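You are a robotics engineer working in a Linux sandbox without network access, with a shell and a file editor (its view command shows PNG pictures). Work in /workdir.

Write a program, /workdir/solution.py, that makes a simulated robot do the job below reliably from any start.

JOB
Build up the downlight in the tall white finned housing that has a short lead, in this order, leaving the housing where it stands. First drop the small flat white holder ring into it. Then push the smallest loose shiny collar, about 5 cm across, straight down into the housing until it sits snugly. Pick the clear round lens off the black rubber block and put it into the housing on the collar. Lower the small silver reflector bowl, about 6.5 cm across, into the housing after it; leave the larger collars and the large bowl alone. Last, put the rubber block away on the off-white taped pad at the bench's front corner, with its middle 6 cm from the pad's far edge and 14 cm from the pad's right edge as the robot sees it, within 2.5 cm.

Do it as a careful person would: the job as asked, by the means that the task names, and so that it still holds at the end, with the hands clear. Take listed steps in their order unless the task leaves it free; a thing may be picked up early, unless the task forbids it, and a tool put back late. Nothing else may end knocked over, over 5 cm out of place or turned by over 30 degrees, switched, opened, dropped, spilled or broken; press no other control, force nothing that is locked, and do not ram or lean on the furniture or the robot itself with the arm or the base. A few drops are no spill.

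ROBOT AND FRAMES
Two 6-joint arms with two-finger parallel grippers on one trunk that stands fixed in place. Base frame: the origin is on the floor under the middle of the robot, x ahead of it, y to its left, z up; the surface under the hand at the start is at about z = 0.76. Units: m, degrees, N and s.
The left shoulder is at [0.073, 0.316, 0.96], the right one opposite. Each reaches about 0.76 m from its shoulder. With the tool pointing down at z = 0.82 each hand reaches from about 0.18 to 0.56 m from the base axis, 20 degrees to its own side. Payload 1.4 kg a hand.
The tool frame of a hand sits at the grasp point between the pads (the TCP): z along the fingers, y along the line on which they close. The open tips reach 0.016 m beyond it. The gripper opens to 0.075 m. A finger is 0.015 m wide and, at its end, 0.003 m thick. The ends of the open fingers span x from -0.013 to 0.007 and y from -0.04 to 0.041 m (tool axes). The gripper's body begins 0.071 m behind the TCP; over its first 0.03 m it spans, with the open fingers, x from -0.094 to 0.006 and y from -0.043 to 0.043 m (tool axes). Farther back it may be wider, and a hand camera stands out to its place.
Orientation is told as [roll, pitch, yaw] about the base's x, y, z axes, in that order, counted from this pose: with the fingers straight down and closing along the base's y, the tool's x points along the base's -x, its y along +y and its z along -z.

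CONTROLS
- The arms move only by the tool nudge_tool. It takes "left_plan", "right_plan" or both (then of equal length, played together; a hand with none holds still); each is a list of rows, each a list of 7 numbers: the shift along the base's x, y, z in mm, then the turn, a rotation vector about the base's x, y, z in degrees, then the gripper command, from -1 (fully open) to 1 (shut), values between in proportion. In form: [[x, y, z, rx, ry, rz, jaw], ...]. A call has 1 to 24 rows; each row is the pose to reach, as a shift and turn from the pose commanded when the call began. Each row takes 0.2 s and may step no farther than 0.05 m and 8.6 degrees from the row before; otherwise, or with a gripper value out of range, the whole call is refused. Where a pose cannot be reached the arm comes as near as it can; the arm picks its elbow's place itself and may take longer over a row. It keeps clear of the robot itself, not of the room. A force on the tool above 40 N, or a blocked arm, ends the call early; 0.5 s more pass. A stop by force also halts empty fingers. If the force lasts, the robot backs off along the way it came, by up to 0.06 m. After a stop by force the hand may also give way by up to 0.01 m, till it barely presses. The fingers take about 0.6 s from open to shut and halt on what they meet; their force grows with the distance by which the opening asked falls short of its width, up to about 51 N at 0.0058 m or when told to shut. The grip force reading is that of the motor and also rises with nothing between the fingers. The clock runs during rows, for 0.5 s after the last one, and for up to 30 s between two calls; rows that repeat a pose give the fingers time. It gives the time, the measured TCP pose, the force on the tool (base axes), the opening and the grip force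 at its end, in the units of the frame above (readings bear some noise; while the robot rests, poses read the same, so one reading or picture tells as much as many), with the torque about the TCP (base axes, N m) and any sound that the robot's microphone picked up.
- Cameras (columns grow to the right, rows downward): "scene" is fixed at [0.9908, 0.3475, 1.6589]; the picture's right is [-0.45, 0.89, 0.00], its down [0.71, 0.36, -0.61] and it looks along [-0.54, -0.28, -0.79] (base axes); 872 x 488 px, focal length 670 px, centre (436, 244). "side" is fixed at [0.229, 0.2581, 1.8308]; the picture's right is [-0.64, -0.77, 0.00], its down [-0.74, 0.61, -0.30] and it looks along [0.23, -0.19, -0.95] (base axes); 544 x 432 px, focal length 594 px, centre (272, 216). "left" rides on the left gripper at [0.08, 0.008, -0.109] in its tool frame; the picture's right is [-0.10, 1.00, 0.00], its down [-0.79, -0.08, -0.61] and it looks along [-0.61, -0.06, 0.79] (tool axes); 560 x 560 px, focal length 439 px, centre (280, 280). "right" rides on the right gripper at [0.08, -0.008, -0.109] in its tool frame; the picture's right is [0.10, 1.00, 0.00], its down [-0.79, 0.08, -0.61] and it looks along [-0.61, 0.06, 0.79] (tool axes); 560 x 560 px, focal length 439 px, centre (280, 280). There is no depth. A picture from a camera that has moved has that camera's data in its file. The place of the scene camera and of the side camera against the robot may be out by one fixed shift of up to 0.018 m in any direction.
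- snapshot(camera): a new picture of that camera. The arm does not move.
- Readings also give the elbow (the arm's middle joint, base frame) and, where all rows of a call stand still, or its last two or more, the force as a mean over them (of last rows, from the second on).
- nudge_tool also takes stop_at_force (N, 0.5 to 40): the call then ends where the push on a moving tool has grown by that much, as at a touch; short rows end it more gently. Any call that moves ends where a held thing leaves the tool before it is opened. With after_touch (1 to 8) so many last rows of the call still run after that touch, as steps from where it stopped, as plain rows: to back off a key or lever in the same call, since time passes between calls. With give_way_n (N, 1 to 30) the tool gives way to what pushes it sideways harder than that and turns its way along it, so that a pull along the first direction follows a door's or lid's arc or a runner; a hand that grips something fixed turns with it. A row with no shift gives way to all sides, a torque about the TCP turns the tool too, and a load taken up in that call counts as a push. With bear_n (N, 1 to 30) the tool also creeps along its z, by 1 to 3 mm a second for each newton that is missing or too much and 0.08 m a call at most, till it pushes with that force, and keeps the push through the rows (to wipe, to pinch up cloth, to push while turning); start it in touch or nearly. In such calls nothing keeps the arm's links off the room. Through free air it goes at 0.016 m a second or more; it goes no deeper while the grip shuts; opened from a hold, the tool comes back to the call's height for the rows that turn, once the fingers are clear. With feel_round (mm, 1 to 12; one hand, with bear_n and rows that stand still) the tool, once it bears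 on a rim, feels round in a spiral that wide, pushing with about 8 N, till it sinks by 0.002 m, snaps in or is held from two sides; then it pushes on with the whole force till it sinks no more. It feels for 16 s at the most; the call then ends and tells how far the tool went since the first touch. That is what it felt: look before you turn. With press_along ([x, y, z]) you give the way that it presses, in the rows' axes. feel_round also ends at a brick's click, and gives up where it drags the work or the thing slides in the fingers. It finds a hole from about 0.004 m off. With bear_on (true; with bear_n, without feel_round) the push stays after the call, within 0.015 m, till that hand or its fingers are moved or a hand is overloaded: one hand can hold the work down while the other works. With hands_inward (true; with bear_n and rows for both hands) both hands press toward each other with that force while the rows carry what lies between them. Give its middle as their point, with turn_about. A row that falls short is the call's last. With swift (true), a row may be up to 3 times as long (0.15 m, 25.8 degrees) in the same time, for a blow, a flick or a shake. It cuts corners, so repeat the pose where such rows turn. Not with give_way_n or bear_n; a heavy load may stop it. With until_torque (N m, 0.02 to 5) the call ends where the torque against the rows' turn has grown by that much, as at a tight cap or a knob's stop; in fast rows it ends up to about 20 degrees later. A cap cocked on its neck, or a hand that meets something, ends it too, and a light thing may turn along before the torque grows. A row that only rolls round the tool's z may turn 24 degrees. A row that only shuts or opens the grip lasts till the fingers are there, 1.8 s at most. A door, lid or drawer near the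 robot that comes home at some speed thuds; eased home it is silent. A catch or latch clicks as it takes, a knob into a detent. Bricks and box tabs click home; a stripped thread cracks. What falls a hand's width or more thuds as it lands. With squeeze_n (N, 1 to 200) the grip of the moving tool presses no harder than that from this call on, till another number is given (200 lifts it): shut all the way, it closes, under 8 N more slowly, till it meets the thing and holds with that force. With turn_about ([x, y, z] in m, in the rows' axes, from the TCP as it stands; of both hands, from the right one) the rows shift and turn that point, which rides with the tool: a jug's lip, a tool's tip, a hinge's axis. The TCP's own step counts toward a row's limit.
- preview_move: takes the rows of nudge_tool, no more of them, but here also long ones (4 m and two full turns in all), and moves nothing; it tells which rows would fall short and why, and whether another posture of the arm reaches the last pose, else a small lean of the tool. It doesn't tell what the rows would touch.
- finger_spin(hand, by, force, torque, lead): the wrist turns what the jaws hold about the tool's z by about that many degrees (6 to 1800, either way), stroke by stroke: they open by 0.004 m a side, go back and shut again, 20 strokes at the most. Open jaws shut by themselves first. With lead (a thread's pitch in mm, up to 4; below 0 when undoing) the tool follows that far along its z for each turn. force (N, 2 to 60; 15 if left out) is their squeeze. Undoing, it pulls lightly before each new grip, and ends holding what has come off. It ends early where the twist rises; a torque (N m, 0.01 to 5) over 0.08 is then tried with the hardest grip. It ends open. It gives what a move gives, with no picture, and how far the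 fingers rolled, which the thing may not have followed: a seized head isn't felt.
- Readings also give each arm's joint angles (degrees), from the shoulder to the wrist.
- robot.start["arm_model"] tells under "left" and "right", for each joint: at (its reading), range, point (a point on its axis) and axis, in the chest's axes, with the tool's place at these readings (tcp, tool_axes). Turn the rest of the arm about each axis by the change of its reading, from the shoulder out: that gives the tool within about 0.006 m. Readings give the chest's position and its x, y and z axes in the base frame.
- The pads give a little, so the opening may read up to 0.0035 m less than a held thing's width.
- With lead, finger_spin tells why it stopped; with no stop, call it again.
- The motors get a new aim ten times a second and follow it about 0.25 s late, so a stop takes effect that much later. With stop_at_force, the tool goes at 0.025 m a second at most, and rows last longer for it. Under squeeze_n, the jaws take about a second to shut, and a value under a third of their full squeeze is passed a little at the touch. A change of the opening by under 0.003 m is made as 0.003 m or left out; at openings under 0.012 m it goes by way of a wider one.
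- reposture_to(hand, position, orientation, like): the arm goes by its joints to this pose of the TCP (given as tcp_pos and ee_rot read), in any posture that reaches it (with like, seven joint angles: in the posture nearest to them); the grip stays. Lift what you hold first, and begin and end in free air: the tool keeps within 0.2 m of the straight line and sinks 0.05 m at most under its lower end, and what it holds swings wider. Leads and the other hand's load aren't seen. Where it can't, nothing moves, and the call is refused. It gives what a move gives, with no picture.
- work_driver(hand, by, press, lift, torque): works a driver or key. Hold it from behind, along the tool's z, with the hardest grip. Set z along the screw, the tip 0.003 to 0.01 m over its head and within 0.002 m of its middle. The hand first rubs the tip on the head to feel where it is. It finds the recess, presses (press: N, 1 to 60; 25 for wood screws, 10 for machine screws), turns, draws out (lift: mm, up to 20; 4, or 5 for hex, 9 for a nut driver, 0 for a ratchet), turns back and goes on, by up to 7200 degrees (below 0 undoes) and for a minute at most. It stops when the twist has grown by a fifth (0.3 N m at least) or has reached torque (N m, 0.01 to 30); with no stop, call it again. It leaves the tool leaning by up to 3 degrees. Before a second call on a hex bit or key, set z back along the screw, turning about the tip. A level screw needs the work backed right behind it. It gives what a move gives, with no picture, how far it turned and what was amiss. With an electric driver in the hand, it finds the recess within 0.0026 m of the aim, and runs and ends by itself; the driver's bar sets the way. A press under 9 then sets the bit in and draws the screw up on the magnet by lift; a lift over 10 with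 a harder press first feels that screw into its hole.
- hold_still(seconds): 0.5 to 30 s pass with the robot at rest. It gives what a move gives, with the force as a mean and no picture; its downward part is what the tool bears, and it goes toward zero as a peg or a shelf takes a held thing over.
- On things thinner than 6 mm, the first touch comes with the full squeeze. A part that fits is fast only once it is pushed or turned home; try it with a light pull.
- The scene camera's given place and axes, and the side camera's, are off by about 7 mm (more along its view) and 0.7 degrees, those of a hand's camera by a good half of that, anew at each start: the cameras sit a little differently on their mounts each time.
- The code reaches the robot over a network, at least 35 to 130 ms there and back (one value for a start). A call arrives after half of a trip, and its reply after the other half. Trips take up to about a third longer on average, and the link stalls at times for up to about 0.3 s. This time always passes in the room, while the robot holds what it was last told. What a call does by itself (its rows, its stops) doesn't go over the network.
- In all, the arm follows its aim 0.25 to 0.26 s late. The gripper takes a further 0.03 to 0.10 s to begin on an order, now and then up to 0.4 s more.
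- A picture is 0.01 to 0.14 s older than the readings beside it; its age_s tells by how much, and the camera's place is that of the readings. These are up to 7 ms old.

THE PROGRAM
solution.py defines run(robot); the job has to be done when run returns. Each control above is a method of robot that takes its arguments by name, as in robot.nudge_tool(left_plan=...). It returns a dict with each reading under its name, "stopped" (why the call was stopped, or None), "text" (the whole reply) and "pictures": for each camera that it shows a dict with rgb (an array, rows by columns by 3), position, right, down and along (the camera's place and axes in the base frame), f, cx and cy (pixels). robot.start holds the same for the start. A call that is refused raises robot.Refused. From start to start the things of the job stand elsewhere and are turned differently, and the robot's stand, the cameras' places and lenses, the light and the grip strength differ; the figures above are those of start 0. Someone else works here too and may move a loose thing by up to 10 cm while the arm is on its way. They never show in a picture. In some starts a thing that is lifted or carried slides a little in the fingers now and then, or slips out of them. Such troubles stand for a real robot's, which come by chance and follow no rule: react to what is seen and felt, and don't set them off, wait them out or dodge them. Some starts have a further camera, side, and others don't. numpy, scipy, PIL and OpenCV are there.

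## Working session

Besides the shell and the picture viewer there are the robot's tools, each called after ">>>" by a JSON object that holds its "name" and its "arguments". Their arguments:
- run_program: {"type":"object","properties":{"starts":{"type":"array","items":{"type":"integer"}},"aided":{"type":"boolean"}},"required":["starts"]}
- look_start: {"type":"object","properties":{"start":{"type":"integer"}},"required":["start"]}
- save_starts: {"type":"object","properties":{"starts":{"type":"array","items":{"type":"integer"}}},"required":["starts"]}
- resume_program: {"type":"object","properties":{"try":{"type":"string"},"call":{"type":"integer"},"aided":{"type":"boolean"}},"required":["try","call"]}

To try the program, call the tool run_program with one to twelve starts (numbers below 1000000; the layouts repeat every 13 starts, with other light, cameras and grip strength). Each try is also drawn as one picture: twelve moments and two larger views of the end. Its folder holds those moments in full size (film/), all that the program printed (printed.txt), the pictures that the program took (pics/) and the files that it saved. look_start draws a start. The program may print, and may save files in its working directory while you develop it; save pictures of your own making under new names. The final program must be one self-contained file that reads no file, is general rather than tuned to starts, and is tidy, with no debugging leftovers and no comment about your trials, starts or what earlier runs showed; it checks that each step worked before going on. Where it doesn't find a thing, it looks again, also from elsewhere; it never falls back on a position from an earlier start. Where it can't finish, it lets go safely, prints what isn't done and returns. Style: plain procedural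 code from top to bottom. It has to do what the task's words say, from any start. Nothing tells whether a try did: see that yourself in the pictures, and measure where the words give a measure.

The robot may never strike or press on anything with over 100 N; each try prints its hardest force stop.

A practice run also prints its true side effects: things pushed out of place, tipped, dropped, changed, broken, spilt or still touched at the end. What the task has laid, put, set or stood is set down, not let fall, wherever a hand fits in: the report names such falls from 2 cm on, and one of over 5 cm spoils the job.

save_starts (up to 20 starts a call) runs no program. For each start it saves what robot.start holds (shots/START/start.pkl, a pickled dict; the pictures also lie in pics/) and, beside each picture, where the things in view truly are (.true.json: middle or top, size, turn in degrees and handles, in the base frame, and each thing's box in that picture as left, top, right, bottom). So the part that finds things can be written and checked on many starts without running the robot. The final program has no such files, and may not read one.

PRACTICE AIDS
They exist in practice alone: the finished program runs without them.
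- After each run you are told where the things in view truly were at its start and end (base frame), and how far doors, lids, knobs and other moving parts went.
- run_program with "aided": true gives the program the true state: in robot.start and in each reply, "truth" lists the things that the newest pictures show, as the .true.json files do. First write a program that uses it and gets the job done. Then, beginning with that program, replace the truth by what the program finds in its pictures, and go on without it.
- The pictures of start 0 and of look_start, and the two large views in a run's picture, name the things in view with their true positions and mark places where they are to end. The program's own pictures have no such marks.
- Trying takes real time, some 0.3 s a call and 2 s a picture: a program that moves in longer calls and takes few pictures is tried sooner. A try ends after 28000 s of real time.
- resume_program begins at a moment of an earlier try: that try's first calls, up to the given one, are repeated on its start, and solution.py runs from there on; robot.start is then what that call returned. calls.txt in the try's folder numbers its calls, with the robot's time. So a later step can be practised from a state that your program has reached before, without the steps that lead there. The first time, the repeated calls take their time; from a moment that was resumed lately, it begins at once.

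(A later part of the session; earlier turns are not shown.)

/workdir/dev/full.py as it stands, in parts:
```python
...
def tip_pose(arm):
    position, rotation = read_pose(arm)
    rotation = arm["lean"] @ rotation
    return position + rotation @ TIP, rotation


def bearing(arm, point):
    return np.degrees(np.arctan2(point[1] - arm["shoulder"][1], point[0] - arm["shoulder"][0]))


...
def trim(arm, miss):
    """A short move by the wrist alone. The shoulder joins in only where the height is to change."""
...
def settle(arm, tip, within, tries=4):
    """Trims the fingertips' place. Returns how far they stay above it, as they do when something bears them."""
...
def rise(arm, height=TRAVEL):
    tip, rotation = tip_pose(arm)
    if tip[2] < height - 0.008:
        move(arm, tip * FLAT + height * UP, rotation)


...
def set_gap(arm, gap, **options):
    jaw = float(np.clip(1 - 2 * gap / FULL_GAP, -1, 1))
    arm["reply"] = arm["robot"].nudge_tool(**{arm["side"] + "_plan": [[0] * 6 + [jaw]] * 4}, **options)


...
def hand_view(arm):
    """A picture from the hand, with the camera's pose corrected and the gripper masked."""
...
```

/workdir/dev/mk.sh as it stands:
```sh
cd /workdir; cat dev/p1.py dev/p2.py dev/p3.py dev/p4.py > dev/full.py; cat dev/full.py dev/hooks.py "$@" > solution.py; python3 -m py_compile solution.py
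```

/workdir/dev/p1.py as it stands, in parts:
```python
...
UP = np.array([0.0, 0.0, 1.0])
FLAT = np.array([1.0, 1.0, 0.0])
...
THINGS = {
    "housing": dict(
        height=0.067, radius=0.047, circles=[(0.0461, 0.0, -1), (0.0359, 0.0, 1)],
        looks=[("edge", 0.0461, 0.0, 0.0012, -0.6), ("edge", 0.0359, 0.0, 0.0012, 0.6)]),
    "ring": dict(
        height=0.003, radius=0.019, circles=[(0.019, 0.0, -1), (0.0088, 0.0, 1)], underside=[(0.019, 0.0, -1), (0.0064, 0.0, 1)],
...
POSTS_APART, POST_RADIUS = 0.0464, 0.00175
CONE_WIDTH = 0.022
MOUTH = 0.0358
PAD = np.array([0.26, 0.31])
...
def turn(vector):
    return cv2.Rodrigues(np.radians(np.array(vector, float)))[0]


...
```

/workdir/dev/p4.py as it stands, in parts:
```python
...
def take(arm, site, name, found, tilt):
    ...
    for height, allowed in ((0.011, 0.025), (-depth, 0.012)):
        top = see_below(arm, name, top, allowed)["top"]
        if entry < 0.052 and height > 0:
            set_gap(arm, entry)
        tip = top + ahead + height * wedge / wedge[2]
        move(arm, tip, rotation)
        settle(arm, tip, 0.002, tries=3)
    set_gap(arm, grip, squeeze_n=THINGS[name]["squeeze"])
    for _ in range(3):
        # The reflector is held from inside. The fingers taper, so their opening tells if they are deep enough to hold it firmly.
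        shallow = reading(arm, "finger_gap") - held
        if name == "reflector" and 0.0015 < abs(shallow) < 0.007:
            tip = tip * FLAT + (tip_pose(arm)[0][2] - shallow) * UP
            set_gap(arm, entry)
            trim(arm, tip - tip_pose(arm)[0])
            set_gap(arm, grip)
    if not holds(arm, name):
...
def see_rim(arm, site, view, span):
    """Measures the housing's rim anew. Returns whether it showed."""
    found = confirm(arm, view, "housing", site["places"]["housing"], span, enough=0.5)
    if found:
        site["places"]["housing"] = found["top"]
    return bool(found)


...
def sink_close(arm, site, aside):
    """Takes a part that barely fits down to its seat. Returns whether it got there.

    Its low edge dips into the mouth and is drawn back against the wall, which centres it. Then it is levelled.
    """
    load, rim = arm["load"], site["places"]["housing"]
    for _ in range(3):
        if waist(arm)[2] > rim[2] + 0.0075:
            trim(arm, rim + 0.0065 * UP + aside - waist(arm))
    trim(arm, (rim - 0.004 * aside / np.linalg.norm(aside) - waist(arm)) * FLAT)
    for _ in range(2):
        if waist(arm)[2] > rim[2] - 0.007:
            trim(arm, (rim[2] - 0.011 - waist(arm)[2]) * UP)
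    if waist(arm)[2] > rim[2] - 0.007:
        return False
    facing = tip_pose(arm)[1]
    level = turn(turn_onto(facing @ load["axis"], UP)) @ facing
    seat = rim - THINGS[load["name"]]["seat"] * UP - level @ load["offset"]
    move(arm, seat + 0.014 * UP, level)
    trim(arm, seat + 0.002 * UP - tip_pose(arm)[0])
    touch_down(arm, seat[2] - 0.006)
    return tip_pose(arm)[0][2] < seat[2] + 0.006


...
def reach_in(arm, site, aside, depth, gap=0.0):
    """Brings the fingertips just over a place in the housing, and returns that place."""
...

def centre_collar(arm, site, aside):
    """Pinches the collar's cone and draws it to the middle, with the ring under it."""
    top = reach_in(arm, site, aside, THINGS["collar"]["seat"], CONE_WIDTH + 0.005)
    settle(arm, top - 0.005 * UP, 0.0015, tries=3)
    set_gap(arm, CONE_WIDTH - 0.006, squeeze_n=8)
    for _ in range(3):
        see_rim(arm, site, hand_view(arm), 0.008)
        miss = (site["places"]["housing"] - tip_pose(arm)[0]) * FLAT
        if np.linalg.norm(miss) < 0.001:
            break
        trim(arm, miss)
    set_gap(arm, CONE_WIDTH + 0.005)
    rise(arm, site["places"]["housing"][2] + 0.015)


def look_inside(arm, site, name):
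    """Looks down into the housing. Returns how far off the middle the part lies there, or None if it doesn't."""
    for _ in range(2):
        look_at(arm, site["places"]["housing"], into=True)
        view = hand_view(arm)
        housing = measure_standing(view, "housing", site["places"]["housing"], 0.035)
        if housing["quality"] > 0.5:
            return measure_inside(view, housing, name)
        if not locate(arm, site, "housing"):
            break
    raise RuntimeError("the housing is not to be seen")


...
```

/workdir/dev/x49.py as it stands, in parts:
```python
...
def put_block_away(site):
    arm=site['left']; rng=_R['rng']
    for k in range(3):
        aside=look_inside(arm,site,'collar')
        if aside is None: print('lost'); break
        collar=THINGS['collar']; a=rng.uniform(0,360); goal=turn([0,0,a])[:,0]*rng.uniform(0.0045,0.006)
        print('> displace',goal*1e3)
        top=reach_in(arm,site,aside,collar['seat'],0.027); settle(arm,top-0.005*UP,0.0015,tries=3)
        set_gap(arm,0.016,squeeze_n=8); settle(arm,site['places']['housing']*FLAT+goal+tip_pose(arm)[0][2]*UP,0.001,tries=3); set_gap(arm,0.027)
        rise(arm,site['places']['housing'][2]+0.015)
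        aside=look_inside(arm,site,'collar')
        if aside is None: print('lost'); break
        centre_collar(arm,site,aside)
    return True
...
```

>>> {"name": "run_program", "arguments": {"starts": [195,201,199,214,198], "aided": true}}

```text
start 195: the program ran to its end; ended at 166 s after 182 calls; force stops 0; side effects: none; picture: runs/097_start195/film.png
truly, at the start (base frame, m): holder ring middle [0.568, 0.358, 0.762], turned 149.0 degrees; downlight housing middle [0.655, 0.204, 0.794], turned -23.0 degrees; reflector collar middle [0.46, 0.14, 0.774], turned -90.0 degrees; first housing mouth top [0.655, 0.204, 0.775], turned -15.0 degrees; lens middle [0.44, 0.24, 0.785], turned -90.0 degrees; reflector middle [0.48, 0.34, 0.776], turned -90.0 degrees; rubber block middle [0.44, 0.24, 0.772], turned -90.0 degrees; taped work pad top [0.434, -0.082, 0.762], turned -90.0 degrees; right driver bit middle [0.425, -0.205, 0.917], turned to -0.0 degrees (shut 0.0, open 360.0); right torque collar middle [0.425, -0.205, 0.971], turned to 60.0 degrees (shut 0.0, open 200.0); tape roll middle [0.549, -0.268, 0.786], turned -90.0 degrees; right start lever middle [0.438, -0.226, 1.057], turned to -0.0 degrees (shut 0.0, open 4.0); tissue paper middle [0.364, -0.115, 0.762], its own corners [[0.324, -0.096, 0.762], [0.345, -0.155, 0.762], [0.403, -0.133, 0.762], [0.382, -0.075, 0.762]], 100% lying open; LED test bulb middle [0.467, -0.401, 0.69], turned 0.0 degrees; electric screwdriver middle [0.426, -0.205, 1.085], turned -60.0 degrees; rail light plug middle [0.604, -0.411, 0.701], turned 180.0 degrees
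truly, at the end (base frame, m): holder ring middle [0.658, 0.204, 0.778], turned 131.0 degrees; downlight housing middle [0.655, 0.204, 0.794], turned -23.0 degrees; reflector collar middle [0.657, 0.203, 0.79], turned -98.0 degrees; first housing mouth top [0.655, 0.204, 0.775], turned -15.0 degrees; lens middle [0.44, 0.24, 0.785], turned -90.0 degrees; reflector middle [0.48, 0.34, 0.776], turned -90.0 degrees; rubber block middle [0.44, 0.24, 0.772], turned -90.0 degrees; taped work pad top [0.434, -0.082, 0.762], turned -90.0 degrees; right driver bit middle [0.425, -0.205, 0.917], turned to -0.0 degrees (shut 0.0, open 360.0); downlight lead middle [0.633, 0.159, 0.764]; right torque collar middle [0.425, -0.205, 0.971], turned to 60.0 degrees (shut 0.0, open 200.0); lead connector middle [0.604, 0.133, 0.763], turned -53.0 degrees; tape roll middle [0.549, -0.268, 0.786], turned -90.0 degrees; right start lever middle [0.438, -0.226, 1.057], turned to -0.0 degrees (shut 0.0, open 4.0); screw bag middle [0.723, 0.038, 0.783]; tissue paper middle [0.364, -0.115, 0.762], its own corners [[0.324, -0.096, 0.762], [0.345, -0.155, 0.762], [0.403, -0.133, 0.762], [0.382, -0.075, 0.762]], 100% lying open
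truly, parts that move: right driver bit turns from 0 (shut) to 360 (open) degrees: -0 at the start, -0 to -0 on the way, -0 at the end; right torque collar turns from 0 (shut) to 200 (open) degrees: 60 at the start, 60 to 60 on the way, 60 at the end; right start lever turns from 0 (shut) to 4 (open) degrees: -0 at the start, -0 to -0 on the way, -0 at the end
stopped: stopped (left hand): the held thing left the tool; the commanded pose is now the measured 
not done: block
calls 182 pics 59 real 230 s cpu 13

start 201: the program ran to its end; ended at 167 s after 203 calls; force stops 0; side effects: none; picture: runs/097_start201/film.png
truly, at the start (base frame, m): holder ring middle [0.515, 0.127, 0.762], turned 3.0 degrees; downlight housing middle [0.593, 0.011, 0.794], turned -10.0 degrees; reflector collar middle [0.41, -0.06, 0.774], turned -90.0 degrees; first housing mouth top [0.593, 0.011, 0.775], turned -2.0 degrees; lens middle [0.39, 0.04, 0.785], turned -90.0 degrees; reflector middle [0.43, 0.14, 0.776], turned -90.0 degrees; rubber block middle [0.39, 0.04, 0.772], turned -90.0 degrees; taped work pad top [0.384, -0.282, 0.762], turned -90.0 degrees; large reflector collar middle [0.418, 0.602, 0.78], turned -22.0 degrees; right torque collar middle [0.375, -0.405, 0.971], turned to 60.0 degrees (shut 0.0, open 200.0); tissue paper middle [0.36, 0.256, 0.762], its own corners [[0.351, 0.253, 0.764], [0.356, 0.247, 0.76], [0.369, 0.258, 0.76], [0.363, 0.265, 0.76]], 100% lying open; tissue paper middle [0.313, -0.315, 0.762], its own corners [[0.274, -0.296, 0.762], [0.295, -0.355, 0.762], [0.353, -0.333, 0.762], [0.332, -0.275, 0.762]], 100% lying open; electric screwdriver middle [0.376, -0.405, 1.085], turned -60.0 degrees; right driver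 bit middle [0.374, -0.405, 0.917], turned to -0.0 degrees (shut 0.0, open 360.0); right start lever middle [0.388, -0.426, 1.057], turned to -0.0 degrees (shut 0.0, open 4.0); large reflector collar middle [0.562, 0.483, 0.78], turned -28.0 degrees
truly, at the end (base frame, m): holder ring middle [0.597, 0.008, 0.778], turned 62.0 degrees; downlight housing middle [0.593, 0.011, 0.794], turned -10.0 degrees; reflector collar middle [0.598, 0.006, 0.79], turned -121.0 degrees; first housing mouth top [0.593, 0.011, 0.775], turned -2.0 degrees; lens middle [0.39, 0.04, 0.785], turned -90.0 degrees; reflector middle [0.43, 0.14, 0.776], turned -90.0 degrees; rubber block middle [0.39, 0.04, 0.772], turned -90.0 degrees; taped work pad top [0.384, -0.282, 0.762], turned -90.0 degrees; downlight lead middle [0.582, -0.037, 0.764]; lead connector middle [0.559, -0.069, 0.763], turned -40.0 degrees; screw bag middle [0.672, -0.161, 0.784]; screw middle [0.615, -0.163, 0.762], turned 106.0 degrees; screw middle [0.59, -0.165, 0.762], turned 105.0 degrees; screw middle [0.607, -0.163, 0.762], turned -78.0 degrees; screw middle [0.598, -0.166, 0.766], turned -80.0 degrees; screw middle [0.598, -0.167, 0.762], turned 100.0 degrees
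truly, parts that move: right torque collar turns from 0 (shut) to 200 (open) degrees: 60 at the start, 60 to 60 on the way, 60 at the end; right driver bit turns from 0 (shut) to 360 (open) degrees: -0 at the start, -0 to -0 on the way, -0 at the end; right start lever turns from 0 (shut) to 4 (open) degrees: -0 at the start, -0 to -0 on the way, -0 at the end
ring: the fingers missed the ring
stopped: stopped (left hand): the held thing left the tool; the commanded pose is now the measured 
not done: block
calls 203 pics 67 real 240 s cpu 16

start 199: the program ran to its end; ended at 214 s after 255 calls; force stops 0; side effects: none; picture: runs/097_start199/film.png
truly, at the start (base frame, m): holder ring middle [0.552, 0.354, 0.762], turned -3.0 degrees; downlight housing middle [0.626, 0.158, 0.794], turned -125.0 degrees; reflector collar middle [0.41, 0.04, 0.774], turned -90.0 degrees; first housing mouth top [0.626, 0.158, 0.775], turned -117.0 degrees; lens middle [0.39, 0.14, 0.785], turned -90.0 degrees; reflector middle [0.43, 0.24, 0.776], turned -90.0 degrees; rubber block middle [0.39, 0.14, 0.772], turned -90.0 degrees; taped work pad top [0.384, -0.182, 0.762], turned -90.0 degrees; right torque collar middle [0.375, -0.305, 0.971], turned to 60.0 degrees (shut 0.0, open 200.0); electric screwdriver middle [0.376, -0.305, 1.085], turned -60.0 degrees; right driver bit middle [0.374, -0.305, 0.917], turned to -0.0 degrees (shut 0.0, open 360.0); right start lever middle [0.388, -0.326, 1.057], turned to -0.0 degrees (shut 0.0, open 4.0); tissue paper middle [0.314, -0.215, 0.762], its own corners [[0.274, -0.196, 0.762], [0.295, -0.255, 0.762], [0.353, -0.233, 0.762], [0.332, -0.175, 0.762]], 100% lying open; tissue paper middle [0.36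, 0.356, 0.762], its own corners [[0.351, 0.353, 0.764], [0.356, 0.347, 0.76], [0.369, 0.358, 0.76], [0.363, 0.365, 0.76]], 100% lying open; large reflector collar middle [0.418, 0.702, 0.78], turned -22.0 degrees; small downlight housing middle [0.541, -0.169, 0.783], turned -90.0 degrees
truly, at the end (base frame, m): holder ring middle [0.629, 0.154, 0.778], turned 10.0 degrees; downlight housing middle [0.626, 0.158, 0.794], turned -125.0 degrees; reflector collar middle [0.63, 0.152, 0.79], turned -108.0 degrees; first housing mouth top [0.626, 0.158, 0.775], turned -117.0 degrees; lens middle [0.39, 0.14, 0.785], turned -90.0 degrees; reflector middle [0.43, 0.24, 0.776], turned -90.0 degrees; rubber block middle [0.39, 0.14, 0.772], turned -90.0 degrees; taped work pad top [0.384, -0.182, 0.762], turned -90.0 degrees; downlight lead middle [0.587, 0.189, 0.764]; lead connector middle [0.568, 0.223, 0.763], turned -155.0 degrees; screw bag middle [0.673, -0.062, 0.783]; electric screwdriver middle [0.376, -0.305, 1.085], turned -60.0 degrees; right start lever middle [0.388, -0.326, 1.057], turned to -0.0 degrees (shut 0.0, open 4.0); right torque collar middle [0.375, -0.305, 0.971], turned to 60.0 degrees (shut 0.0, open 200.0); right driver bit middle [0.374, -0.305, 0.917], turned to -0.0 degrees (shut 0.0, open 360.0); small downlight housing middle [0.541, -0.169, 0.783], turned -90.0 degrees
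truly, parts that move: right torque collar turns from 0 (shut) to 200 (open) degrees: 60 at the start, 60 to 60 on the way, 60 at the end; right driver bit turns from 0 (shut) to 360 (open) degrees: -0 at the start, -0 to -0 on the way, -0 at the end; right start lever turns from 0 (shut) to 4 (open) degrees: -0 at the start, -0 to -0 on the way, -0 at the end
ring: the ring is not to be seen under the hand
stopped: stopped (left hand): the held thing left the tool; the commanded pose is now the measured 
not done: block
calls 255 pics 80 real 299 s cpu 18

start 214: the program ran to its end; ended at 209 s after 239 calls; force stops 0; side effects: none; picture: runs/097_start214/film.png
truly, at the start (base frame, m): holder ring middle [0.515, 0.127, 0.762], turned 3.0 degrees; downlight housing middle [0.593, 0.011, 0.794], turned -10.0 degrees; reflector collar middle [0.41, -0.06, 0.774], turned -90.0 degrees; first housing mouth top [0.593, 0.011, 0.775], turned -2.0 degrees; lens middle [0.39, 0.04, 0.785], turned -90.0 degrees; reflector middle [0.43, 0.14, 0.776], turned -90.0 degrees; rubber block middle [0.39, 0.04, 0.772], turned -90.0 degrees; taped work pad top [0.384, -0.282, 0.762], turned -90.0 degrees; large reflector collar middle [0.418, 0.602, 0.78], turned -22.0 degrees; right torque collar middle [0.375, -0.405, 0.971], turned to 60.0 degrees (shut 0.0, open 200.0); tissue paper middle [0.36, 0.256, 0.762], its own corners [[0.351, 0.253, 0.764], [0.356, 0.247, 0.76], [0.369, 0.259, 0.76], [0.363, 0.265, 0.76]], 100% lying open; tissue paper middle [0.314, -0.315, 0.762], its own corners [[0.274, -0.296, 0.762], [0.295, -0.355, 0.762], [0.353, -0.333, 0.762], [0.332, -0.275, 0.762]], 100% lying open; electric screwdriver middle [0.376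, -0.405, 1.085], turned -60.0 degrees; right driver bit middle [0.375, -0.405, 0.917], turned to -0.0 degrees (shut 0.0, open 360.0); right start lever middle [0.388, -0.426, 1.057], turned to -0.0 degrees (shut 0.0, open 4.0); large reflector collar middle [0.562, 0.483, 0.78], turned -28.0 degrees
truly, at the end (base frame, m): holder ring middle [0.597, 0.009, 0.778], turned 9.0 degrees; downlight housing middle [0.593, 0.011, 0.794], turned -10.0 degrees; reflector collar middle [0.599, 0.007, 0.79], turned -121.0 degrees; first housing mouth top [0.593, 0.011, 0.775], turned -2.0 degrees; lens middle [0.39, 0.04, 0.785], turned -90.0 degrees; reflector middle [0.43, 0.14, 0.776], turned -90.0 degrees; rubber block middle [0.39, 0.04, 0.772], turned -90.0 degrees; taped work pad top [0.384, -0.282, 0.762], turned -90.0 degrees; downlight lead middle [0.581, -0.037, 0.764]; lead connector middle [0.559, -0.069, 0.763], turned -40.0 degrees; screw bag middle [0.672, -0.161, 0.784]; screw middle [0.615, -0.162, 0.762], turned 106.0 degrees; screw middle [0.59, -0.165, 0.762], turned 105.0 degrees; screw middle [0.607, -0.163, 0.762], turned -78.0 degrees; screw middle [0.598, -0.166, 0.766], turned -80.0 degrees; screw middle [0.598, -0.167, 0.762], turned 100.0 degrees
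truly, parts that move: right torque collar turns from 0 (shut) to 200 (open) degrees: 60 at the start, 60 to 60 on the way, 60 at the end; right driver bit turns from 0 (shut) to 360 (open) degrees: -0 at the start, -0 to -0 on the way, -0 at the end; right start lever turns from 0 (shut) to 4 (open) degrees: -0 at the start, -0 to -0 on the way, -0 at the end
ring: the fingers missed the ring
ring: the ring is not to be seen under the hand
stopped: stopped (left hand): the held thing left the tool; the commanded pose is now the measured 
not done: block
calls 239 pics 71 real 284 s cpu 19

start 198: the program ran to its end; ended at 169 s after 173 calls; force stops 0; side effects: none; picture: runs/097_start198/film.png
truly, at the start (base frame, m): holder ring middle [0.587, 0.343, 0.762], turned 147.0 degrees; downlight housing middle [0.467, 0.103, 0.794], turned -89.0 degrees; reflector collar middle [0.36, 0.04, 0.774], turned -90.0 degrees; first housing mouth top [0.467, 0.103, 0.775], turned -81.0 degrees; reflector middle [0.38, 0.24, 0.776], turned -90.0 degrees; rubber block middle [0.34, 0.14, 0.772], turned -90.0 degrees; taped work pad top [0.334, -0.182, 0.762], turned -90.0 degrees; right driver bit middle [0.325, -0.305, 0.917], turned to -0.0 degrees (shut 0.0, open 360.0); tape roll middle [0.449, -0.368, 0.786], turned -90.0 degrees; right torque collar middle [0.325, -0.305, 0.971], turned to 60.0 degrees (shut 0.0, open 200.0); right start lever middle [0.338, -0.326, 1.057], turned to -0.0 degrees (shut 0.0, open 4.0); LED test bulb middle [0.367, -0.501, 0.69], turned 0.0 degrees; electric screwdriver middle [0.326, -0.305, 1.085], turned -60.0 degrees; rail light plug middle [0.504, -0.511, 0.701], turned 180.0 degrees; tissue paper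 middle [0.264, -0.215, 0.762], its own corners [[0.224, -0.196, 0.762], [0.245, -0.255, 0.762], [0.303, -0.233, 0.762], [0.282, -0.175, 0.762]], 100% lying open; test lamp switch middle [0.56, -0.519, 0.703], turned to -11.0 degrees (shut -11.0, open 11.0)
truly, at the end (base frame, m): holder ring middle [0.471, 0.104, 0.778], turned 114.0 degrees; downlight housing middle [0.467, 0.103, 0.794], turned -89.0 degrees; reflector collar middle [0.473, 0.102, 0.79], turned -118.0 degrees; first housing mouth top [0.467, 0.103, 0.775], turned -81.0 degrees; reflector middle [0.38, 0.24, 0.776], turned -90.0 degrees; rubber block middle [0.34, 0.14, 0.772], turned -90.0 degrees; taped work pad top [0.334, -0.182, 0.762], turned -90.0 degrees; right driver bit middle [0.325, -0.305, 0.917], turned to -0.0 degrees (shut 0.0, open 360.0); tape roll middle [0.449, -0.368, 0.786], turned -90.0 degrees; downlight lead middle [0.417, 0.104, 0.764]; right torque collar middle [0.325, -0.305, 0.971], turned to 60.0 degrees (shut 0.0, open 200.0); lead connector middle [0.382, 0.12, 0.763], turned -119.0 degrees; right start lever middle [0.338, -0.326, 1.057], turned to -0.0 degrees (shut 0.0, open 4.0); LED test bulb middle [0.367, -0.501, 0.69], turned 0.0 degrees; screw middle [0.528, -0.069, 0.762], turned 98.0 degrees; screw middle [0.54, -0.065, 0.762], turned 105.0 degrees
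truly, parts that move: right driver bit turns from 0 (shut) to 360 (open) degrees: -0 at the start, -0 to -0 on the way, -0 at the end; right torque collar turns from 0 (shut) to 200 (open) degrees: 60 at the start, 60 to 60 on the way, 60 at the end; right start lever turns from 0 (shut) to 4 (open) degrees: -0 at the start, -0 to -0 on the way, -0 at the end; test lamp switch turns from -11 (shut) to 11 (open) degrees: -11 at the start, -11 to -11 on the way, -11 at the end
collar: stopped (left hand): the held thing left the tool; the commanded pose is now the m
collar: stopped (left hand): the held thing left the tool; the commanded pose is now the m
stopped: stopped (left hand): the held thing left the tool; the commanded pose is now the measured 
not done: block
calls 173 pics 52 real 232 s cpu 13
```

```bash
cd /workdir; for d in runs/097_*; do echo $d; grep -h " CC seen\|gap>16" $d/dbg.txt | sed 's/array//g; s/.*gap>16.*gap \([0-9.]*\/[0-9]*\).*/   \1/' | tr '\n' ' ' | sed 's/ CC/\nCC/g'; echo; grep -c "H \[[^]]*\] t[1-9]" $d/dbg.txt; done
```

```text
runs/097_start195
   15.5/0 
CC seen [-4.9 -1.4] true (([-5.8, -2. , -4. ]), 0) -> (([-3.6, -2.6, -4. ]), 0) housing moved [0. 0.] tilt 33    17.0/0 
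CC seen [-3.4 -3.2] true (([-3.6, -2.6, -4. ]), 0) -> (([ 0.,  0., -4.]), 0) housing moved [0. 0.] tilt 33    18.5/8 
0
runs/097_start198
   22.8/5    20.1/8    21.8/7 
0
runs/097_start199
   14.7/1 
CC seen [-4.7  0.4] true (([-4.4,  0.9, -4. ]), 0) -> (([-2.7,  2.4, -4. ]), 0) housing moved [0. 0.] tilt 29    15.1/2 
CC seen [-3.7  2.3] true (([-2.7,  2.4, -4. ]), 0) -> (([ 0.5,  2.2, -4. ]), 0) housing moved [0. 0.] tilt 29    14.9/1    15.1/3 
CC seen [ 5.9 -3. ] true (([ 5.1, -3.8, -4. ]), 0) -> (([ 5.3, -4.8, -4. ]), 0) housing moved [0. 0.] tilt 29    22.7/6 
0
runs/097_start201
   13.9/0 
CC seen [ 3.4 -2.2] true (([ 2.8, -3. , -4. ]), 0) -> (([ 5.4, -1.5, -4. ]), 0) housing moved [0. 0.] tilt 33    17.0/0 
CC seen [ 6.2 -0.1] true (([ 5.4, -1.5, -4. ]), 0) -> (([ 7.2, -0.6, -4. ]), 0) housing moved [0. 0.] tilt 33    21.1/6 
0
runs/097_start214
   15.6/0 
CC seen [-2.7  4.6] true (([-2.4,  4.4, -4. ]), 0) -> (([ 1.7,  1. , -4. ]), 0) housing moved [0. 0.] tilt 33    15.3/3    14.6/1 
CC seen [ 6.6 -0. ] true (([ 6.3, -1.1, -4. ]), 0) -> (([ 7.2, -0.6, -4. ]), 0) housing moved [0. 0.] tilt 33    16.3/8 
0
```

```bash
cd /workdir; grep -h "gap>41" runs/096_start18[3-7]/dbg.txt | grep -o "gap [0-9.]*" | tr '\n' ' '; python3 - <<'E'
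s=open('dev/p4.py').read()
a=s.index('def centre_collar'); b=s.index('def look_inside')
s=s[:a]+'''def centre_collar(arm, site, aside):
    """Draws the collar to the middle, with the ring under it: sideways by its cone, then in or out by its posts."""
    collar, outward = THINGS["collar"], turn([0, 0, bearing(arm, site["places"]["housing"])])[:, 0]
    top = reach_in(arm, site, aside + collar["ahead"] * outward, collar["seat"], collar["loosen"])
    settle(arm, top - 0.005 * UP, 0.0015, tries=3)
    for out, gap in ((aside @ outward, collar["grip"][2] - 0.002), (0.0, collar["loosen"])):
        for _ in range(3):
            see_rim(arm, site, hand_view(arm), 0.008)
            miss = (site["places"]["housing"] + (out + collar["ahead"]) * outward - tip_pose(arm)[0]) * FLAT
            if np.linalg.norm(miss) < 0.001:
                break
            trim(arm, miss)
        set_gap(arm, gap)
    rise(arm, site["places"]["housing"][2] + 0.015)


'''+s[b:]
open('dev/p4.py','w').write(s)
s=open('dev/p1.py').read()
s=s.replace("CONE_WIDTH = 0.022\n","")
open('dev/p1.py','w').write(s)
s=open('dev/x49.py').read()
s=s.replace("top=reach_in(arm,site,aside,collar['seat'],0.027)","top=reach_in(arm,site,aside+0.0015*turn([0,0,bearing(arm,site['places']['housing'])])[:,0],collar['seat'],0.029)")
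s=s.replace("set_gap(arm,0.016,squeeze_n=8);","set_gap(arm,0.039);").replace("set_gap(arm,0.027)","set_gap(arm,0.029)").replace("range(3)","range(2)").replace("uniform(0.0045,0.006)","uniform(0.004,0.005)")
open('dev/x49.py','w').write(s)
E
sh dev/mk.sh dev/x49.py
```

```text
gap 40.9 gap 33.6 gap 34.4 gap 34.7 gap 35.8 gap 34.7 gap 34.7 gap 40.6 gap 41.0 gap 33.5 gap 34.9 gap 36.0 gap 34.9 gap 35.3 gap 34.6 gap 35.3 gap 34.9 gap 41.3 gap 33.8 gap 35.2 gap 35.5 gap 34.7 gap 35.4 gap 35.2 gap 35.0 gap 34.8 gap 40.5 gap 34.0 gap 35.0 gap 34.7 gap 36.0 gap 35.4 gap 35.7 gap 35.4 gap 41.0 gap 33.1 gap 34.3 gap 35.9 gap 35.9 gap 41.3 gap 34.7 gap 35.9 gap 35.1 
```

>>> {"name": "run_program", "arguments": {"starts": [195,201,199,214,208], "aided": true}}

```text
start 195: the program ran to its end; ended at 222 s after 237 calls; force stops 0; side effects: none; picture: runs/098_start195/film.png
truly, at the start (base frame, m): holder ring middle [0.568, 0.358, 0.762], turned 149.0 degrees; downlight housing middle [0.655, 0.204, 0.794], turned -23.0 degrees; reflector collar middle [0.46, 0.14, 0.774], turned -90.0 degrees; first housing mouth top [0.655, 0.204, 0.775], turned -15.0 degrees; lens middle [0.44, 0.24, 0.785], turned -90.0 degrees; reflector middle [0.48, 0.34, 0.776], turned -90.0 degrees; rubber block middle [0.44, 0.24, 0.772], turned -90.0 degrees; taped work pad top [0.434, -0.082, 0.762], turned -90.0 degrees; right driver bit middle [0.425, -0.205, 0.917], turned to -0.0 degrees (shut 0.0, open 360.0); right torque collar middle [0.425, -0.205, 0.971], turned to 60.0 degrees (shut 0.0, open 200.0); tape roll middle [0.549, -0.268, 0.786], turned -90.0 degrees; right start lever middle [0.438, -0.226, 1.057], turned to -0.0 degrees (shut 0.0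, open 4.0); tissue paper middle [0.364, -0.115, 0.762], its own corners [[0.324, -0.096, 0.762], [0.345, -0.155, 0.762], [0.403, -0.133, 0.762], [0.382, -0.075, 0.762]], 100% lying open; LED test bulb middle [0.467, -0.401, 0.69], turned 0.0 degrees; electric screwdriver middle [0.426, -0.205, 1.085], turned -60.0 degrees; rail light plug middle [0.604, -0.411, 0.701], turned 180.0 degrees
truly, at the end (base frame, m): holder ring middle [0.652, 0.205, 0.778], turned 134.0 degrees; downlight housing middle [0.653, 0.204, 0.794], turned -21.0 degrees; reflector collar middle [0.65, 0.204, 0.79], turned -98.0 degrees; first housing mouth top [0.653, 0.204, 0.775], turned -13.0 degrees; lens middle [0.44, 0.24, 0.785], turned -90.0 degrees; reflector middle [0.48, 0.34, 0.776], turned -90.0 degrees; rubber block middle [0.44, 0.24, 0.772], turned -90.0 degrees; taped work pad top [0.434, -0.082, 0.762], turned -90.0 degrees; downlight lead middle [0.633, 0.159, 0.764]; right driver bit middle [0.425, -0.205, 0.917], turned to -0.0 degrees (shut 0.0, open 360.0); lead connector middle [0.604, 0.133, 0.763], turned -53.0 degrees; right torque collar middle [0.425, -0.205, 0.971], turned to 60.0 degrees (shut 0.0, open 200.0); tape roll middle [0.549, -0.268, 0.786], turned -90.0 degrees; right start lever middle [0.438, -0.226, 1.057], turned to -0.0 degrees (shut 0.0, open 4.0); screw bag middle [0.723, 0.038, 0.783]; tissue paper middle [0.364, -0.115, 0.762], its own corners [[0.324, -0.096, 0.762], [0.345, -0.155, 0.762], [0.403, -0.133, 0.762], [0.382, -0.075, 0.762]], 100% lying open
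truly, parts that move: right driver bit turns from 0 (shut) to 360 (open) degrees: -0 at the start, -0 to -0 on the way, -0 at the end; right torque collar turns from 0 (shut) to 200 (open) degrees: 60 at the start, 60 to 60 on the way, 60 at the end; right start lever turns from 0 (shut) to 4 (open) degrees: -0 at the start, -0 to -0 on the way, -0 at the end; first housing left screw turns from 1800 (shut) to 0 (open) degrees: -0 at the start, -0 to -0 on the way, -0 at the end
done
calls 237 pics 79 real 313 s cpu 15

start 201: the program ran to its end; ended at 182 s after 227 calls; force stops 0; side effects: none; picture: runs/098_start201/film.png
truly, at the start (base frame, m): holder ring middle [0.515, 0.127, 0.762], turned 3.0 degrees; downlight housing middle [0.593, 0.011, 0.794], turned -10.0 degrees; reflector collar middle [0.41, -0.06, 0.774], turned -90.0 degrees; first housing mouth top [0.593, 0.011, 0.775], turned -2.0 degrees; lens middle [0.39, 0.04, 0.785], turned -90.0 degrees; reflector middle [0.43, 0.14, 0.776], turned -90.0 degrees; rubber block middle [0.39, 0.04, 0.772], turned -90.0 degrees; taped work pad top [0.384, -0.282, 0.762], turned -90.0 degrees; large reflector collar middle [0.418, 0.602, 0.78], turned -22.0 degrees; right torque collar middle [0.375, -0.405, 0.971], turned to 60.0 degrees (shut 0.0, open 200.0); tissue paper middle [0.36, 0.256, 0.762], its own corners [[0.351, 0.253, 0.764], [0.356, 0.247, 0.76], [0.369, 0.258, 0.76], [0.363, 0.265, 0.76]], 100% lying open; tissue paper middle [0.313, -0.315, 0.762], its own corners [[0.274, -0.296, 0.762], [0.295, -0.355, 0.762], [0.353, -0.333, 0.762], [0.332, -0.275, 0.762]], 100% lying open; electric screwdriver middle [0.376, -0.405, 1.085], turned -60.0 degrees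; right driver bit middle [0.374, -0.405, 0.917], turned to -0.0 degrees (shut 0.0, open 360.0); right start lever middle [0.388, -0.426, 1.057], turned to -0.0 degrees (shut 0.0, open 4.0); large reflector collar middle [0.562, 0.483, 0.78], turned -28.0 degrees
truly, at the end (base frame, m): holder ring middle [0.591, 0.007, 0.778], turned 17.0 degrees; downlight housing middle [0.591, 0.01, 0.794], turned -12.0 degrees; reflector collar middle [0.592, 0.008, 0.79], turned -127.0 degrees; first housing mouth top [0.591, 0.01, 0.775], turned -4.0 degrees; lens middle [0.39, 0.04, 0.785], turned -90.0 degrees; reflector middle [0.43, 0.14, 0.776], turned -90.0 degrees; rubber block middle [0.39, 0.04, 0.772], turned -90.0 degrees; taped work pad top [0.384, -0.282, 0.762], turned -90.0 degrees; downlight lead middle [0.579, -0.039, 0.764]; lead connector middle [0.557, -0.071, 0.763], turned -39.0 degrees; screw middle [0.59, -0.165, 0.762], turned 105.0 degrees; screw middle [0.615, -0.163, 0.762], turned 106.0 degrees; screw middle [0.607, -0.163, 0.762], turned -78.0 degrees; screw middle [0.598, -0.167, 0.762], turned 100.0 degrees; screw middle [0.598, -0.166, 0.766], turned -80.0 degrees; screw middle [0.578, -0.169, 0.762], turned 98.0 degrees
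truly, parts that move: right torque collar turns from 0 (shut) to 200 (open) degrees: 60 at the start, 60 to 60 on the way, 60 at the end; right driver bit turns from 0 (shut) to 360 (open) degrees: -0 at the start, -0 to -0 on the way, -0 at the end; right start lever turns from 0 (shut) to 4 (open) degrees: -0 at the start, -0 to -0 on the way, -0 at the end
done
calls 227 pics 72 real 257 s cpu 14

start 199: the program ran to its end; ended at 233 s after 267 calls; force stops 0; side effects: none; picture: runs/098_start199/film.png
truly, at the start (base frame, m): holder ring middle [0.552, 0.354, 0.762], turned -3.0 degrees; downlight housing middle [0.626, 0.158, 0.794], turned -125.0 degrees; reflector collar middle [0.41, 0.04, 0.774], turned -90.0 degrees; first housing mouth top [0.626, 0.158, 0.775], turned -117.0 degrees; lens middle [0.39, 0.14, 0.785], turned -90.0 degrees; reflector middle [0.43, 0.24, 0.776], turned -90.0 degrees; rubber block middle [0.39, 0.14, 0.772], turned -90.0 degrees; taped work pad top [0.384, -0.182, 0.762], turned -90.0 degrees; right torque collar middle [0.375, -0.305, 0.971], turned to 60.0 degrees (shut 0.0, open 200.0); electric screwdriver middle [0.376, -0.305, 1.085], turned -60.0 degrees; right driver bit middle [0.374, -0.305, 0.917], turned to -0.0 degrees (shut 0.0, open 360.0); right start lever middle [0.388, -0.326, 1.057], turned to -0.0 degrees (shut 0.0, open 4.0); tissue paper middle [0.314, -0.215, 0.762], its own corners [[0.274, -0.196, 0.762], [0.295, -0.255, 0.762], [0.353, -0.233, 0.762], [0.332, -0.175, 0.762]], 100% lying open; tissue paper middle [0.36, 0.356, 0.762], its own corners [[0.351, 0.353, 0.764], [0.356, 0.347, 0.76], [0.369, 0.358, 0.76], [0.363, 0.365, 0.76]], 100% lying open;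 large reflector collar middle [0.418, 0.702, 0.78], turned -22.0 degrees; small downlight housing middle [0.541, -0.169, 0.783], turned -90.0 degrees
truly, at the end (base frame, m): holder ring middle [0.628, 0.155, 0.778], turned -28.0 degrees; downlight housing middle [0.626, 0.158, 0.794], turned -125.0 degrees; reflector collar middle [0.627, 0.157, 0.79], turned -106.0 degrees; first housing mouth top [0.626, 0.158, 0.775], turned -117.0 degrees; lens middle [0.39, 0.14, 0.785], turned -90.0 degrees; reflector middle [0.43, 0.24, 0.776], turned -90.0 degrees; rubber block middle [0.39, 0.14, 0.772], turned -90.0 degrees; taped work pad top [0.384, -0.182, 0.762], turned -90.0 degrees; downlight lead middle [0.587, 0.189, 0.764]; lead connector middle [0.568, 0.223, 0.763], turned -155.0 degrees; screw bag middle [0.673, -0.062, 0.783]; electric screwdriver middle [0.376, -0.305, 1.085], turned -60.0 degrees; right start lever middle [0.388, -0.326, 1.057], turned to -0.0 degrees (shut 0.0, open 4.0); right torque collar middle [0.375, -0.305, 0.971], turned to 60.0 degrees (shut 0.0, open 200.0); right driver bit middle [0.374, -0.305, 0.917], turned to -0.0 degrees (shut 0.0, open 360.0); small downlight housing middle [0.541, -0.169, 0.783], turned -90.0 degrees
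truly, parts that move: right torque collar turns from 0 (shut) to 200 (open) degrees: 60 at the start, 60 to 60 on the way, 60 at the end; right driver bit turns from 0 (shut) to 360 (open) degrees: -0 at the start, -0 to -0 on the way, -0 at the end; right start lever turns from 0 (shut) to 4 (open) degrees: -0 at the start, -0 to -0 on the way, -0 at the end
ring: the ring is not to be seen under the hand
done
calls 267 pics 88 real 322 s cpu 18

start 214: the program ran to its end; ended at 203 s after 245 calls; force stops 0; side effects: none; picture: runs/098_start214/film.png
truly, at the start (base frame, m): holder ring middle [0.515, 0.127, 0.762], turned 3.0 degrees; downlight housing middle [0.593, 0.011, 0.794], turned -10.0 degrees; reflector collar middle [0.41, -0.06, 0.774], turned -90.0 degrees; first housing mouth top [0.593, 0.011, 0.775], turned -2.0 degrees; lens middle [0.39, 0.04, 0.785], turned -90.0 degrees; reflector middle [0.43, 0.14, 0.776], turned -90.0 degrees; rubber block middle [0.39, 0.04, 0.772], turned -90.0 degrees; taped work pad top [0.384, -0.282, 0.762], turned -90.0 degrees; large reflector collar middle [0.418, 0.602, 0.78], turned -22.0 degrees; right torque collar middle [0.375, -0.405, 0.971], turned to 60.0 degrees (shut 0.0, open 200.0); tissue paper middle [0.36, 0.256, 0.762], its own corners [[0.351, 0.253, 0.764], [0.356, 0.247, 0.76], [0.369, 0.259, 0.76], [0.363, 0.265, 0.76]], 100% lying open; tissue paper middle [0.314, -0.315, 0.762], its own corners [[0.274, -0.296, 0.762], [0.295, -0.355, 0.762], [0.353, -0.333, 0.762], [0.332, -0.275, 0.762]], 100% lying open; electric screwdriver middle [0.376, -0.405, 1.085], turned -60.0 degrees; right driver bit middle [0.375, -0.405, 0.917], turned to -0.0 degrees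 (shut 0.0, open 360.0); right start lever middle [0.388, -0.426, 1.057], turned to -0.0 degrees (shut 0.0, open 4.0); large reflector collar middle [0.562, 0.483, 0.78], turned -28.0 degrees
truly, at the end (base frame, m): holder ring middle [0.591, 0.011, 0.778], turned -7.0 degrees; downlight housing middle [0.593, 0.01, 0.794], turned -11.0 degrees; reflector collar middle [0.591, 0.012, 0.79], turned -121.0 degrees; first housing mouth top [0.593, 0.01, 0.775], turned -3.0 degrees; lens middle [0.39, 0.04, 0.785], turned -90.0 degrees; reflector middle [0.43, 0.14, 0.776], turned -90.0 degrees; rubber block middle [0.39, 0.04, 0.772], turned -90.0 degrees; taped work pad top [0.384, -0.282, 0.762], turned -90.0 degrees; downlight lead middle [0.581, -0.038, 0.764]; lead connector middle [0.558, -0.07, 0.763], turned -40.0 degrees; screw middle [0.59, -0.165, 0.762], turned 105.0 degrees; screw middle [0.615, -0.162, 0.762], turned 106.0 degrees; screw middle [0.607, -0.163, 0.762], turned -78.0 degrees; screw middle [0.598, -0.167, 0.762], turned 100.0 degrees; screw middle [0.598, -0.166, 0.766], turned -80.0 degrees; screw middle [0.608, -0.167, 0.766], turned -58.0 degrees
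truly, parts that move: right torque collar turns from 0 (shut) to 200 (open) degrees: 60 at the start, 60 to 60 on the way, 60 at the end; right driver bit turns from 0 (shut) to 360 (open) degrees: -0 at the start, -0 to -0 on the way, -0 at the end; right start lever turns from 0 (shut) to 4 (open) degrees: -0 at the start, -0 to -0 on the way, -0 at the end
done
calls 245 pics 73 real 275 s cpu 14

start 208: the program ran to its end; ended at 217 s after 249 calls; force stops 0; side effects: none; picture: runs/098_start208/film.png
truly, at the start (base frame, m): holder ring middle [0.568, 0.358, 0.762], turned 149.0 degrees; downlight housing middle [0.655, 0.204, 0.794], turned -23.0 degrees; reflector collar middle [0.46, 0.14, 0.774], turned -90.0 degrees; first housing mouth top [0.655, 0.204, 0.775], turned -15.0 degrees; lens middle [0.44, 0.24, 0.785], turned -90.0 degrees; reflector middle [0.48, 0.34, 0.776], turned -90.0 degrees; rubber block middle [0.44, 0.24, 0.772], turned -90.0 degrees; taped work pad top [0.434, -0.082, 0.762], turned -90.0 degrees; right driver bit middle [0.425, -0.205, 0.917], turned to -0.0 degrees (shut 0.0, open 360.0); right torque collar middle [0.425, -0.205, 0.971], turned to 60.0 degrees (shut 0.0, open 200.0); tape roll middle [0.549, -0.268, 0.786], turned -90.0 degrees; right start lever middle [0.438, -0.226, 1.057], turned to -0.0 degrees (shut 0.0, open 4.0); tissue paper middle [0.364, -0.115, 0.762], its own corners [[0.324, -0.096, 0.762], [0.345, -0.155, 0.762], [0.403, -0.133, 0.762], [0.382, -0.075, 0.762]], 100% lying open; LED test bulb middle [0.467, -0.401, 0.69], turned 0.0 degrees; electric screwdriver middle [0.426, -0.205, 1.085], turned -60.0 degrees; rail light plug middle [0.604, -0.411, 0.701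], turned 180.0 degrees
truly, at the end (base frame, m): holder ring middle [0.655, 0.211, 0.778], turned 119.0 degrees; downlight housing middle [0.655, 0.204, 0.794], turned -23.0 degrees; reflector collar middle [0.653, 0.206, 0.792], turned -115.0 degrees; first housing mouth top [0.655, 0.204, 0.775], turned -15.0 degrees; lens middle [0.44, 0.24, 0.785], turned -90.0 degrees; reflector middle [0.48, 0.34, 0.776], turned -90.0 degrees; rubber block middle [0.44, 0.24, 0.772], turned -90.0 degrees; taped work pad top [0.434, -0.082, 0.762], turned -90.0 degrees; right driver bit middle [0.425, -0.205, 0.917], turned to -0.0 degrees (shut 0.0, open 360.0); downlight lead middle [0.634, 0.159, 0.764]; lead connector middle [0.604, 0.133, 0.763], turned -53.0 degrees; right torque collar middle [0.425, -0.205, 0.971], turned to 60.0 degrees (shut 0.0, open 200.0); tape roll middle [0.549, -0.268, 0.786], turned -90.0 degrees; right start lever middle [0.438, -0.226, 1.057], turned to -0.0 degrees (shut 0.0, open 4.0); screw bag middle [0.722, 0.039, 0.784]; tissue paper middle [0.364, -0.115, 0.762], its own corners [[0.324, -0.096, 0.762], [0.345, -0.155, 0.762], [0.403, -0.133, 0.762], [0.382, -0.075, 0.762]], 100% lying open
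truly, parts that move: right driver bit turns from 0 (shut) to 360 (open) degrees: -0 at the start, -0 to -0 on the way, -0 at the end; right torque collar turns from 0 (shut) to 200 (open) degrees: 60 at the start, 60 to 60 on the way, 60 at the end; right start lever turns from 0 (shut) to 4 (open) degrees: -0 at the start, -0 to -0 on the way, -0 at the end; first housing left screw turns from 1800 (shut) to 0 (open) degrees: -0 at the start, -0 to -0 on the way, -0 at the end
done
calls 249 pics 83 real 331 s cpu 15
```

```bash
cd /workdir; for d in runs/098_*; do echo $d; grep -h " CC seen\|gap>39" $d/dbg.txt | sed 's/array//g; s/.*gap>39.*gap \([0-9.]*\/[0-9]*\).*/   \1/' | tr '\n' ' ' | sed 's/ CC/\nCC/g'; echo; grep -c "H \[[^]]*\] t[1-9]" $d/dbg.txt; done
```

```text
runs/098_start195
   34.8/0 
CC seen [4.3 4.2] true (([ 4.6,  2.8, -4. ]), 0) -> (([ 2.1, -0.7, -4. ]), 0) housing moved [0. 1.] tilt 31    34.8/0    34.4/0 
CC seen [ 3.  -2.1] true (([ 2.5, -2.6, -4. ]), 0) -> (([ 1.8,  1.3, -4. ]), 0) housing moved [-1. -1.] tilt 31    35.2/0    34.8/0 
CC seen [-2.9  1.2] true (([-3.3,  1.5, -4. ]), 0) -> (([-3. , -0.5, -4. ]), 0) housing moved [0. 0.] tilt 31 
1
runs/098_start199
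   34.2/0 
CC seen [ 6.1 -4.3] true (([ 5.8, -2.6, -4. ]), 0) -> (([ 2.2, -0.5, -4. ]), 0) housing moved [0. 0.] tilt 27    34.4/0    34.7/0 
CC seen [ 1.3 -3.9] true (([ 2. , -3.6, -4. ]), 0) -> (([-0.5, -2.2, -4. ]), 0) housing moved [0. 0.] tilt 27    34.4/0    35.5/0 
CC seen [-0.1 -0.9] true (([ 0.3, -1. , -4. ]), 0) -> (([ 1.2, -0.7, -4. ]), 0) housing moved [0. 0.] tilt 27 
0
runs/098_start201
   33.7/0 
CC seen [ 5.2 -1.6] true (([ 4.6, -2. , -4. ]), 0) -> (([-4.9, -1.6, -4. ]), 0) housing moved [ 0. -1.] tilt 33    35.7/0    34.7/0 
CC seen [-0.8 -2.5] true (([-2.1, -2.3, -4. ]), 0) -> (([-2.6, -1.5, -4. ]), 0) housing moved [0. 0.] tilt 33    35.4/0    35.4/0 
CC seen [4.3 0.4] true (([ 3.6, -0.3, -4. ]), 0) -> (([ 1.8, -1.3, -4. ]), 0) housing moved [-1.  0.] tilt 33 
2
runs/098_start208
   33.5/0 
CC seen [0.  3.6] true (([-0.6,  3.9, -4. ]), 0) -> (([ 1.1, -0.8, -2. ]), 4) housing moved [0. 1.] tilt 31    34.7/0    34.3/0 
CC seen [ 2.2 -2.9] true (([ 2.5, -2.6, -2. ]), 4) -> (([ 3.9,  0.7, -2. ]), 4) housing moved [ 0. -1.] tilt 31    33.9/0    33.1/0 
CC seen [ 6.6 -2.3] true (([ 7.1,  0.1, -2. ]), 4) -> (([-2.3,  1.6, -2. ]), 4) housing moved [0. 0.] tilt 31 
3
runs/098_start214
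   34.7/0 
CC seen [ 6.4 -3.4] true (([ 5.5, -3.8, -4. ]), 0) -> (([ 0.5, -0.9, -4. ]), 0) housing moved [ 0. -1.] tilt 33    35.7/0    34.7/0 
CC seen [1.5 1.4] true (([ 0.9,  0.5, -4. ]), 0) -> (([-4. , -1.1, -4. ]), 0) housing moved [0. 0.] tilt 33    35.7/0    35.4/0 
CC seen [-1.6  0.9] true (([-3.2,  1.6, -4. ]), 0) -> (([-2.7,  0.8, -4. ]), 0) housing moved [0. 0.] tilt 33 
0
```

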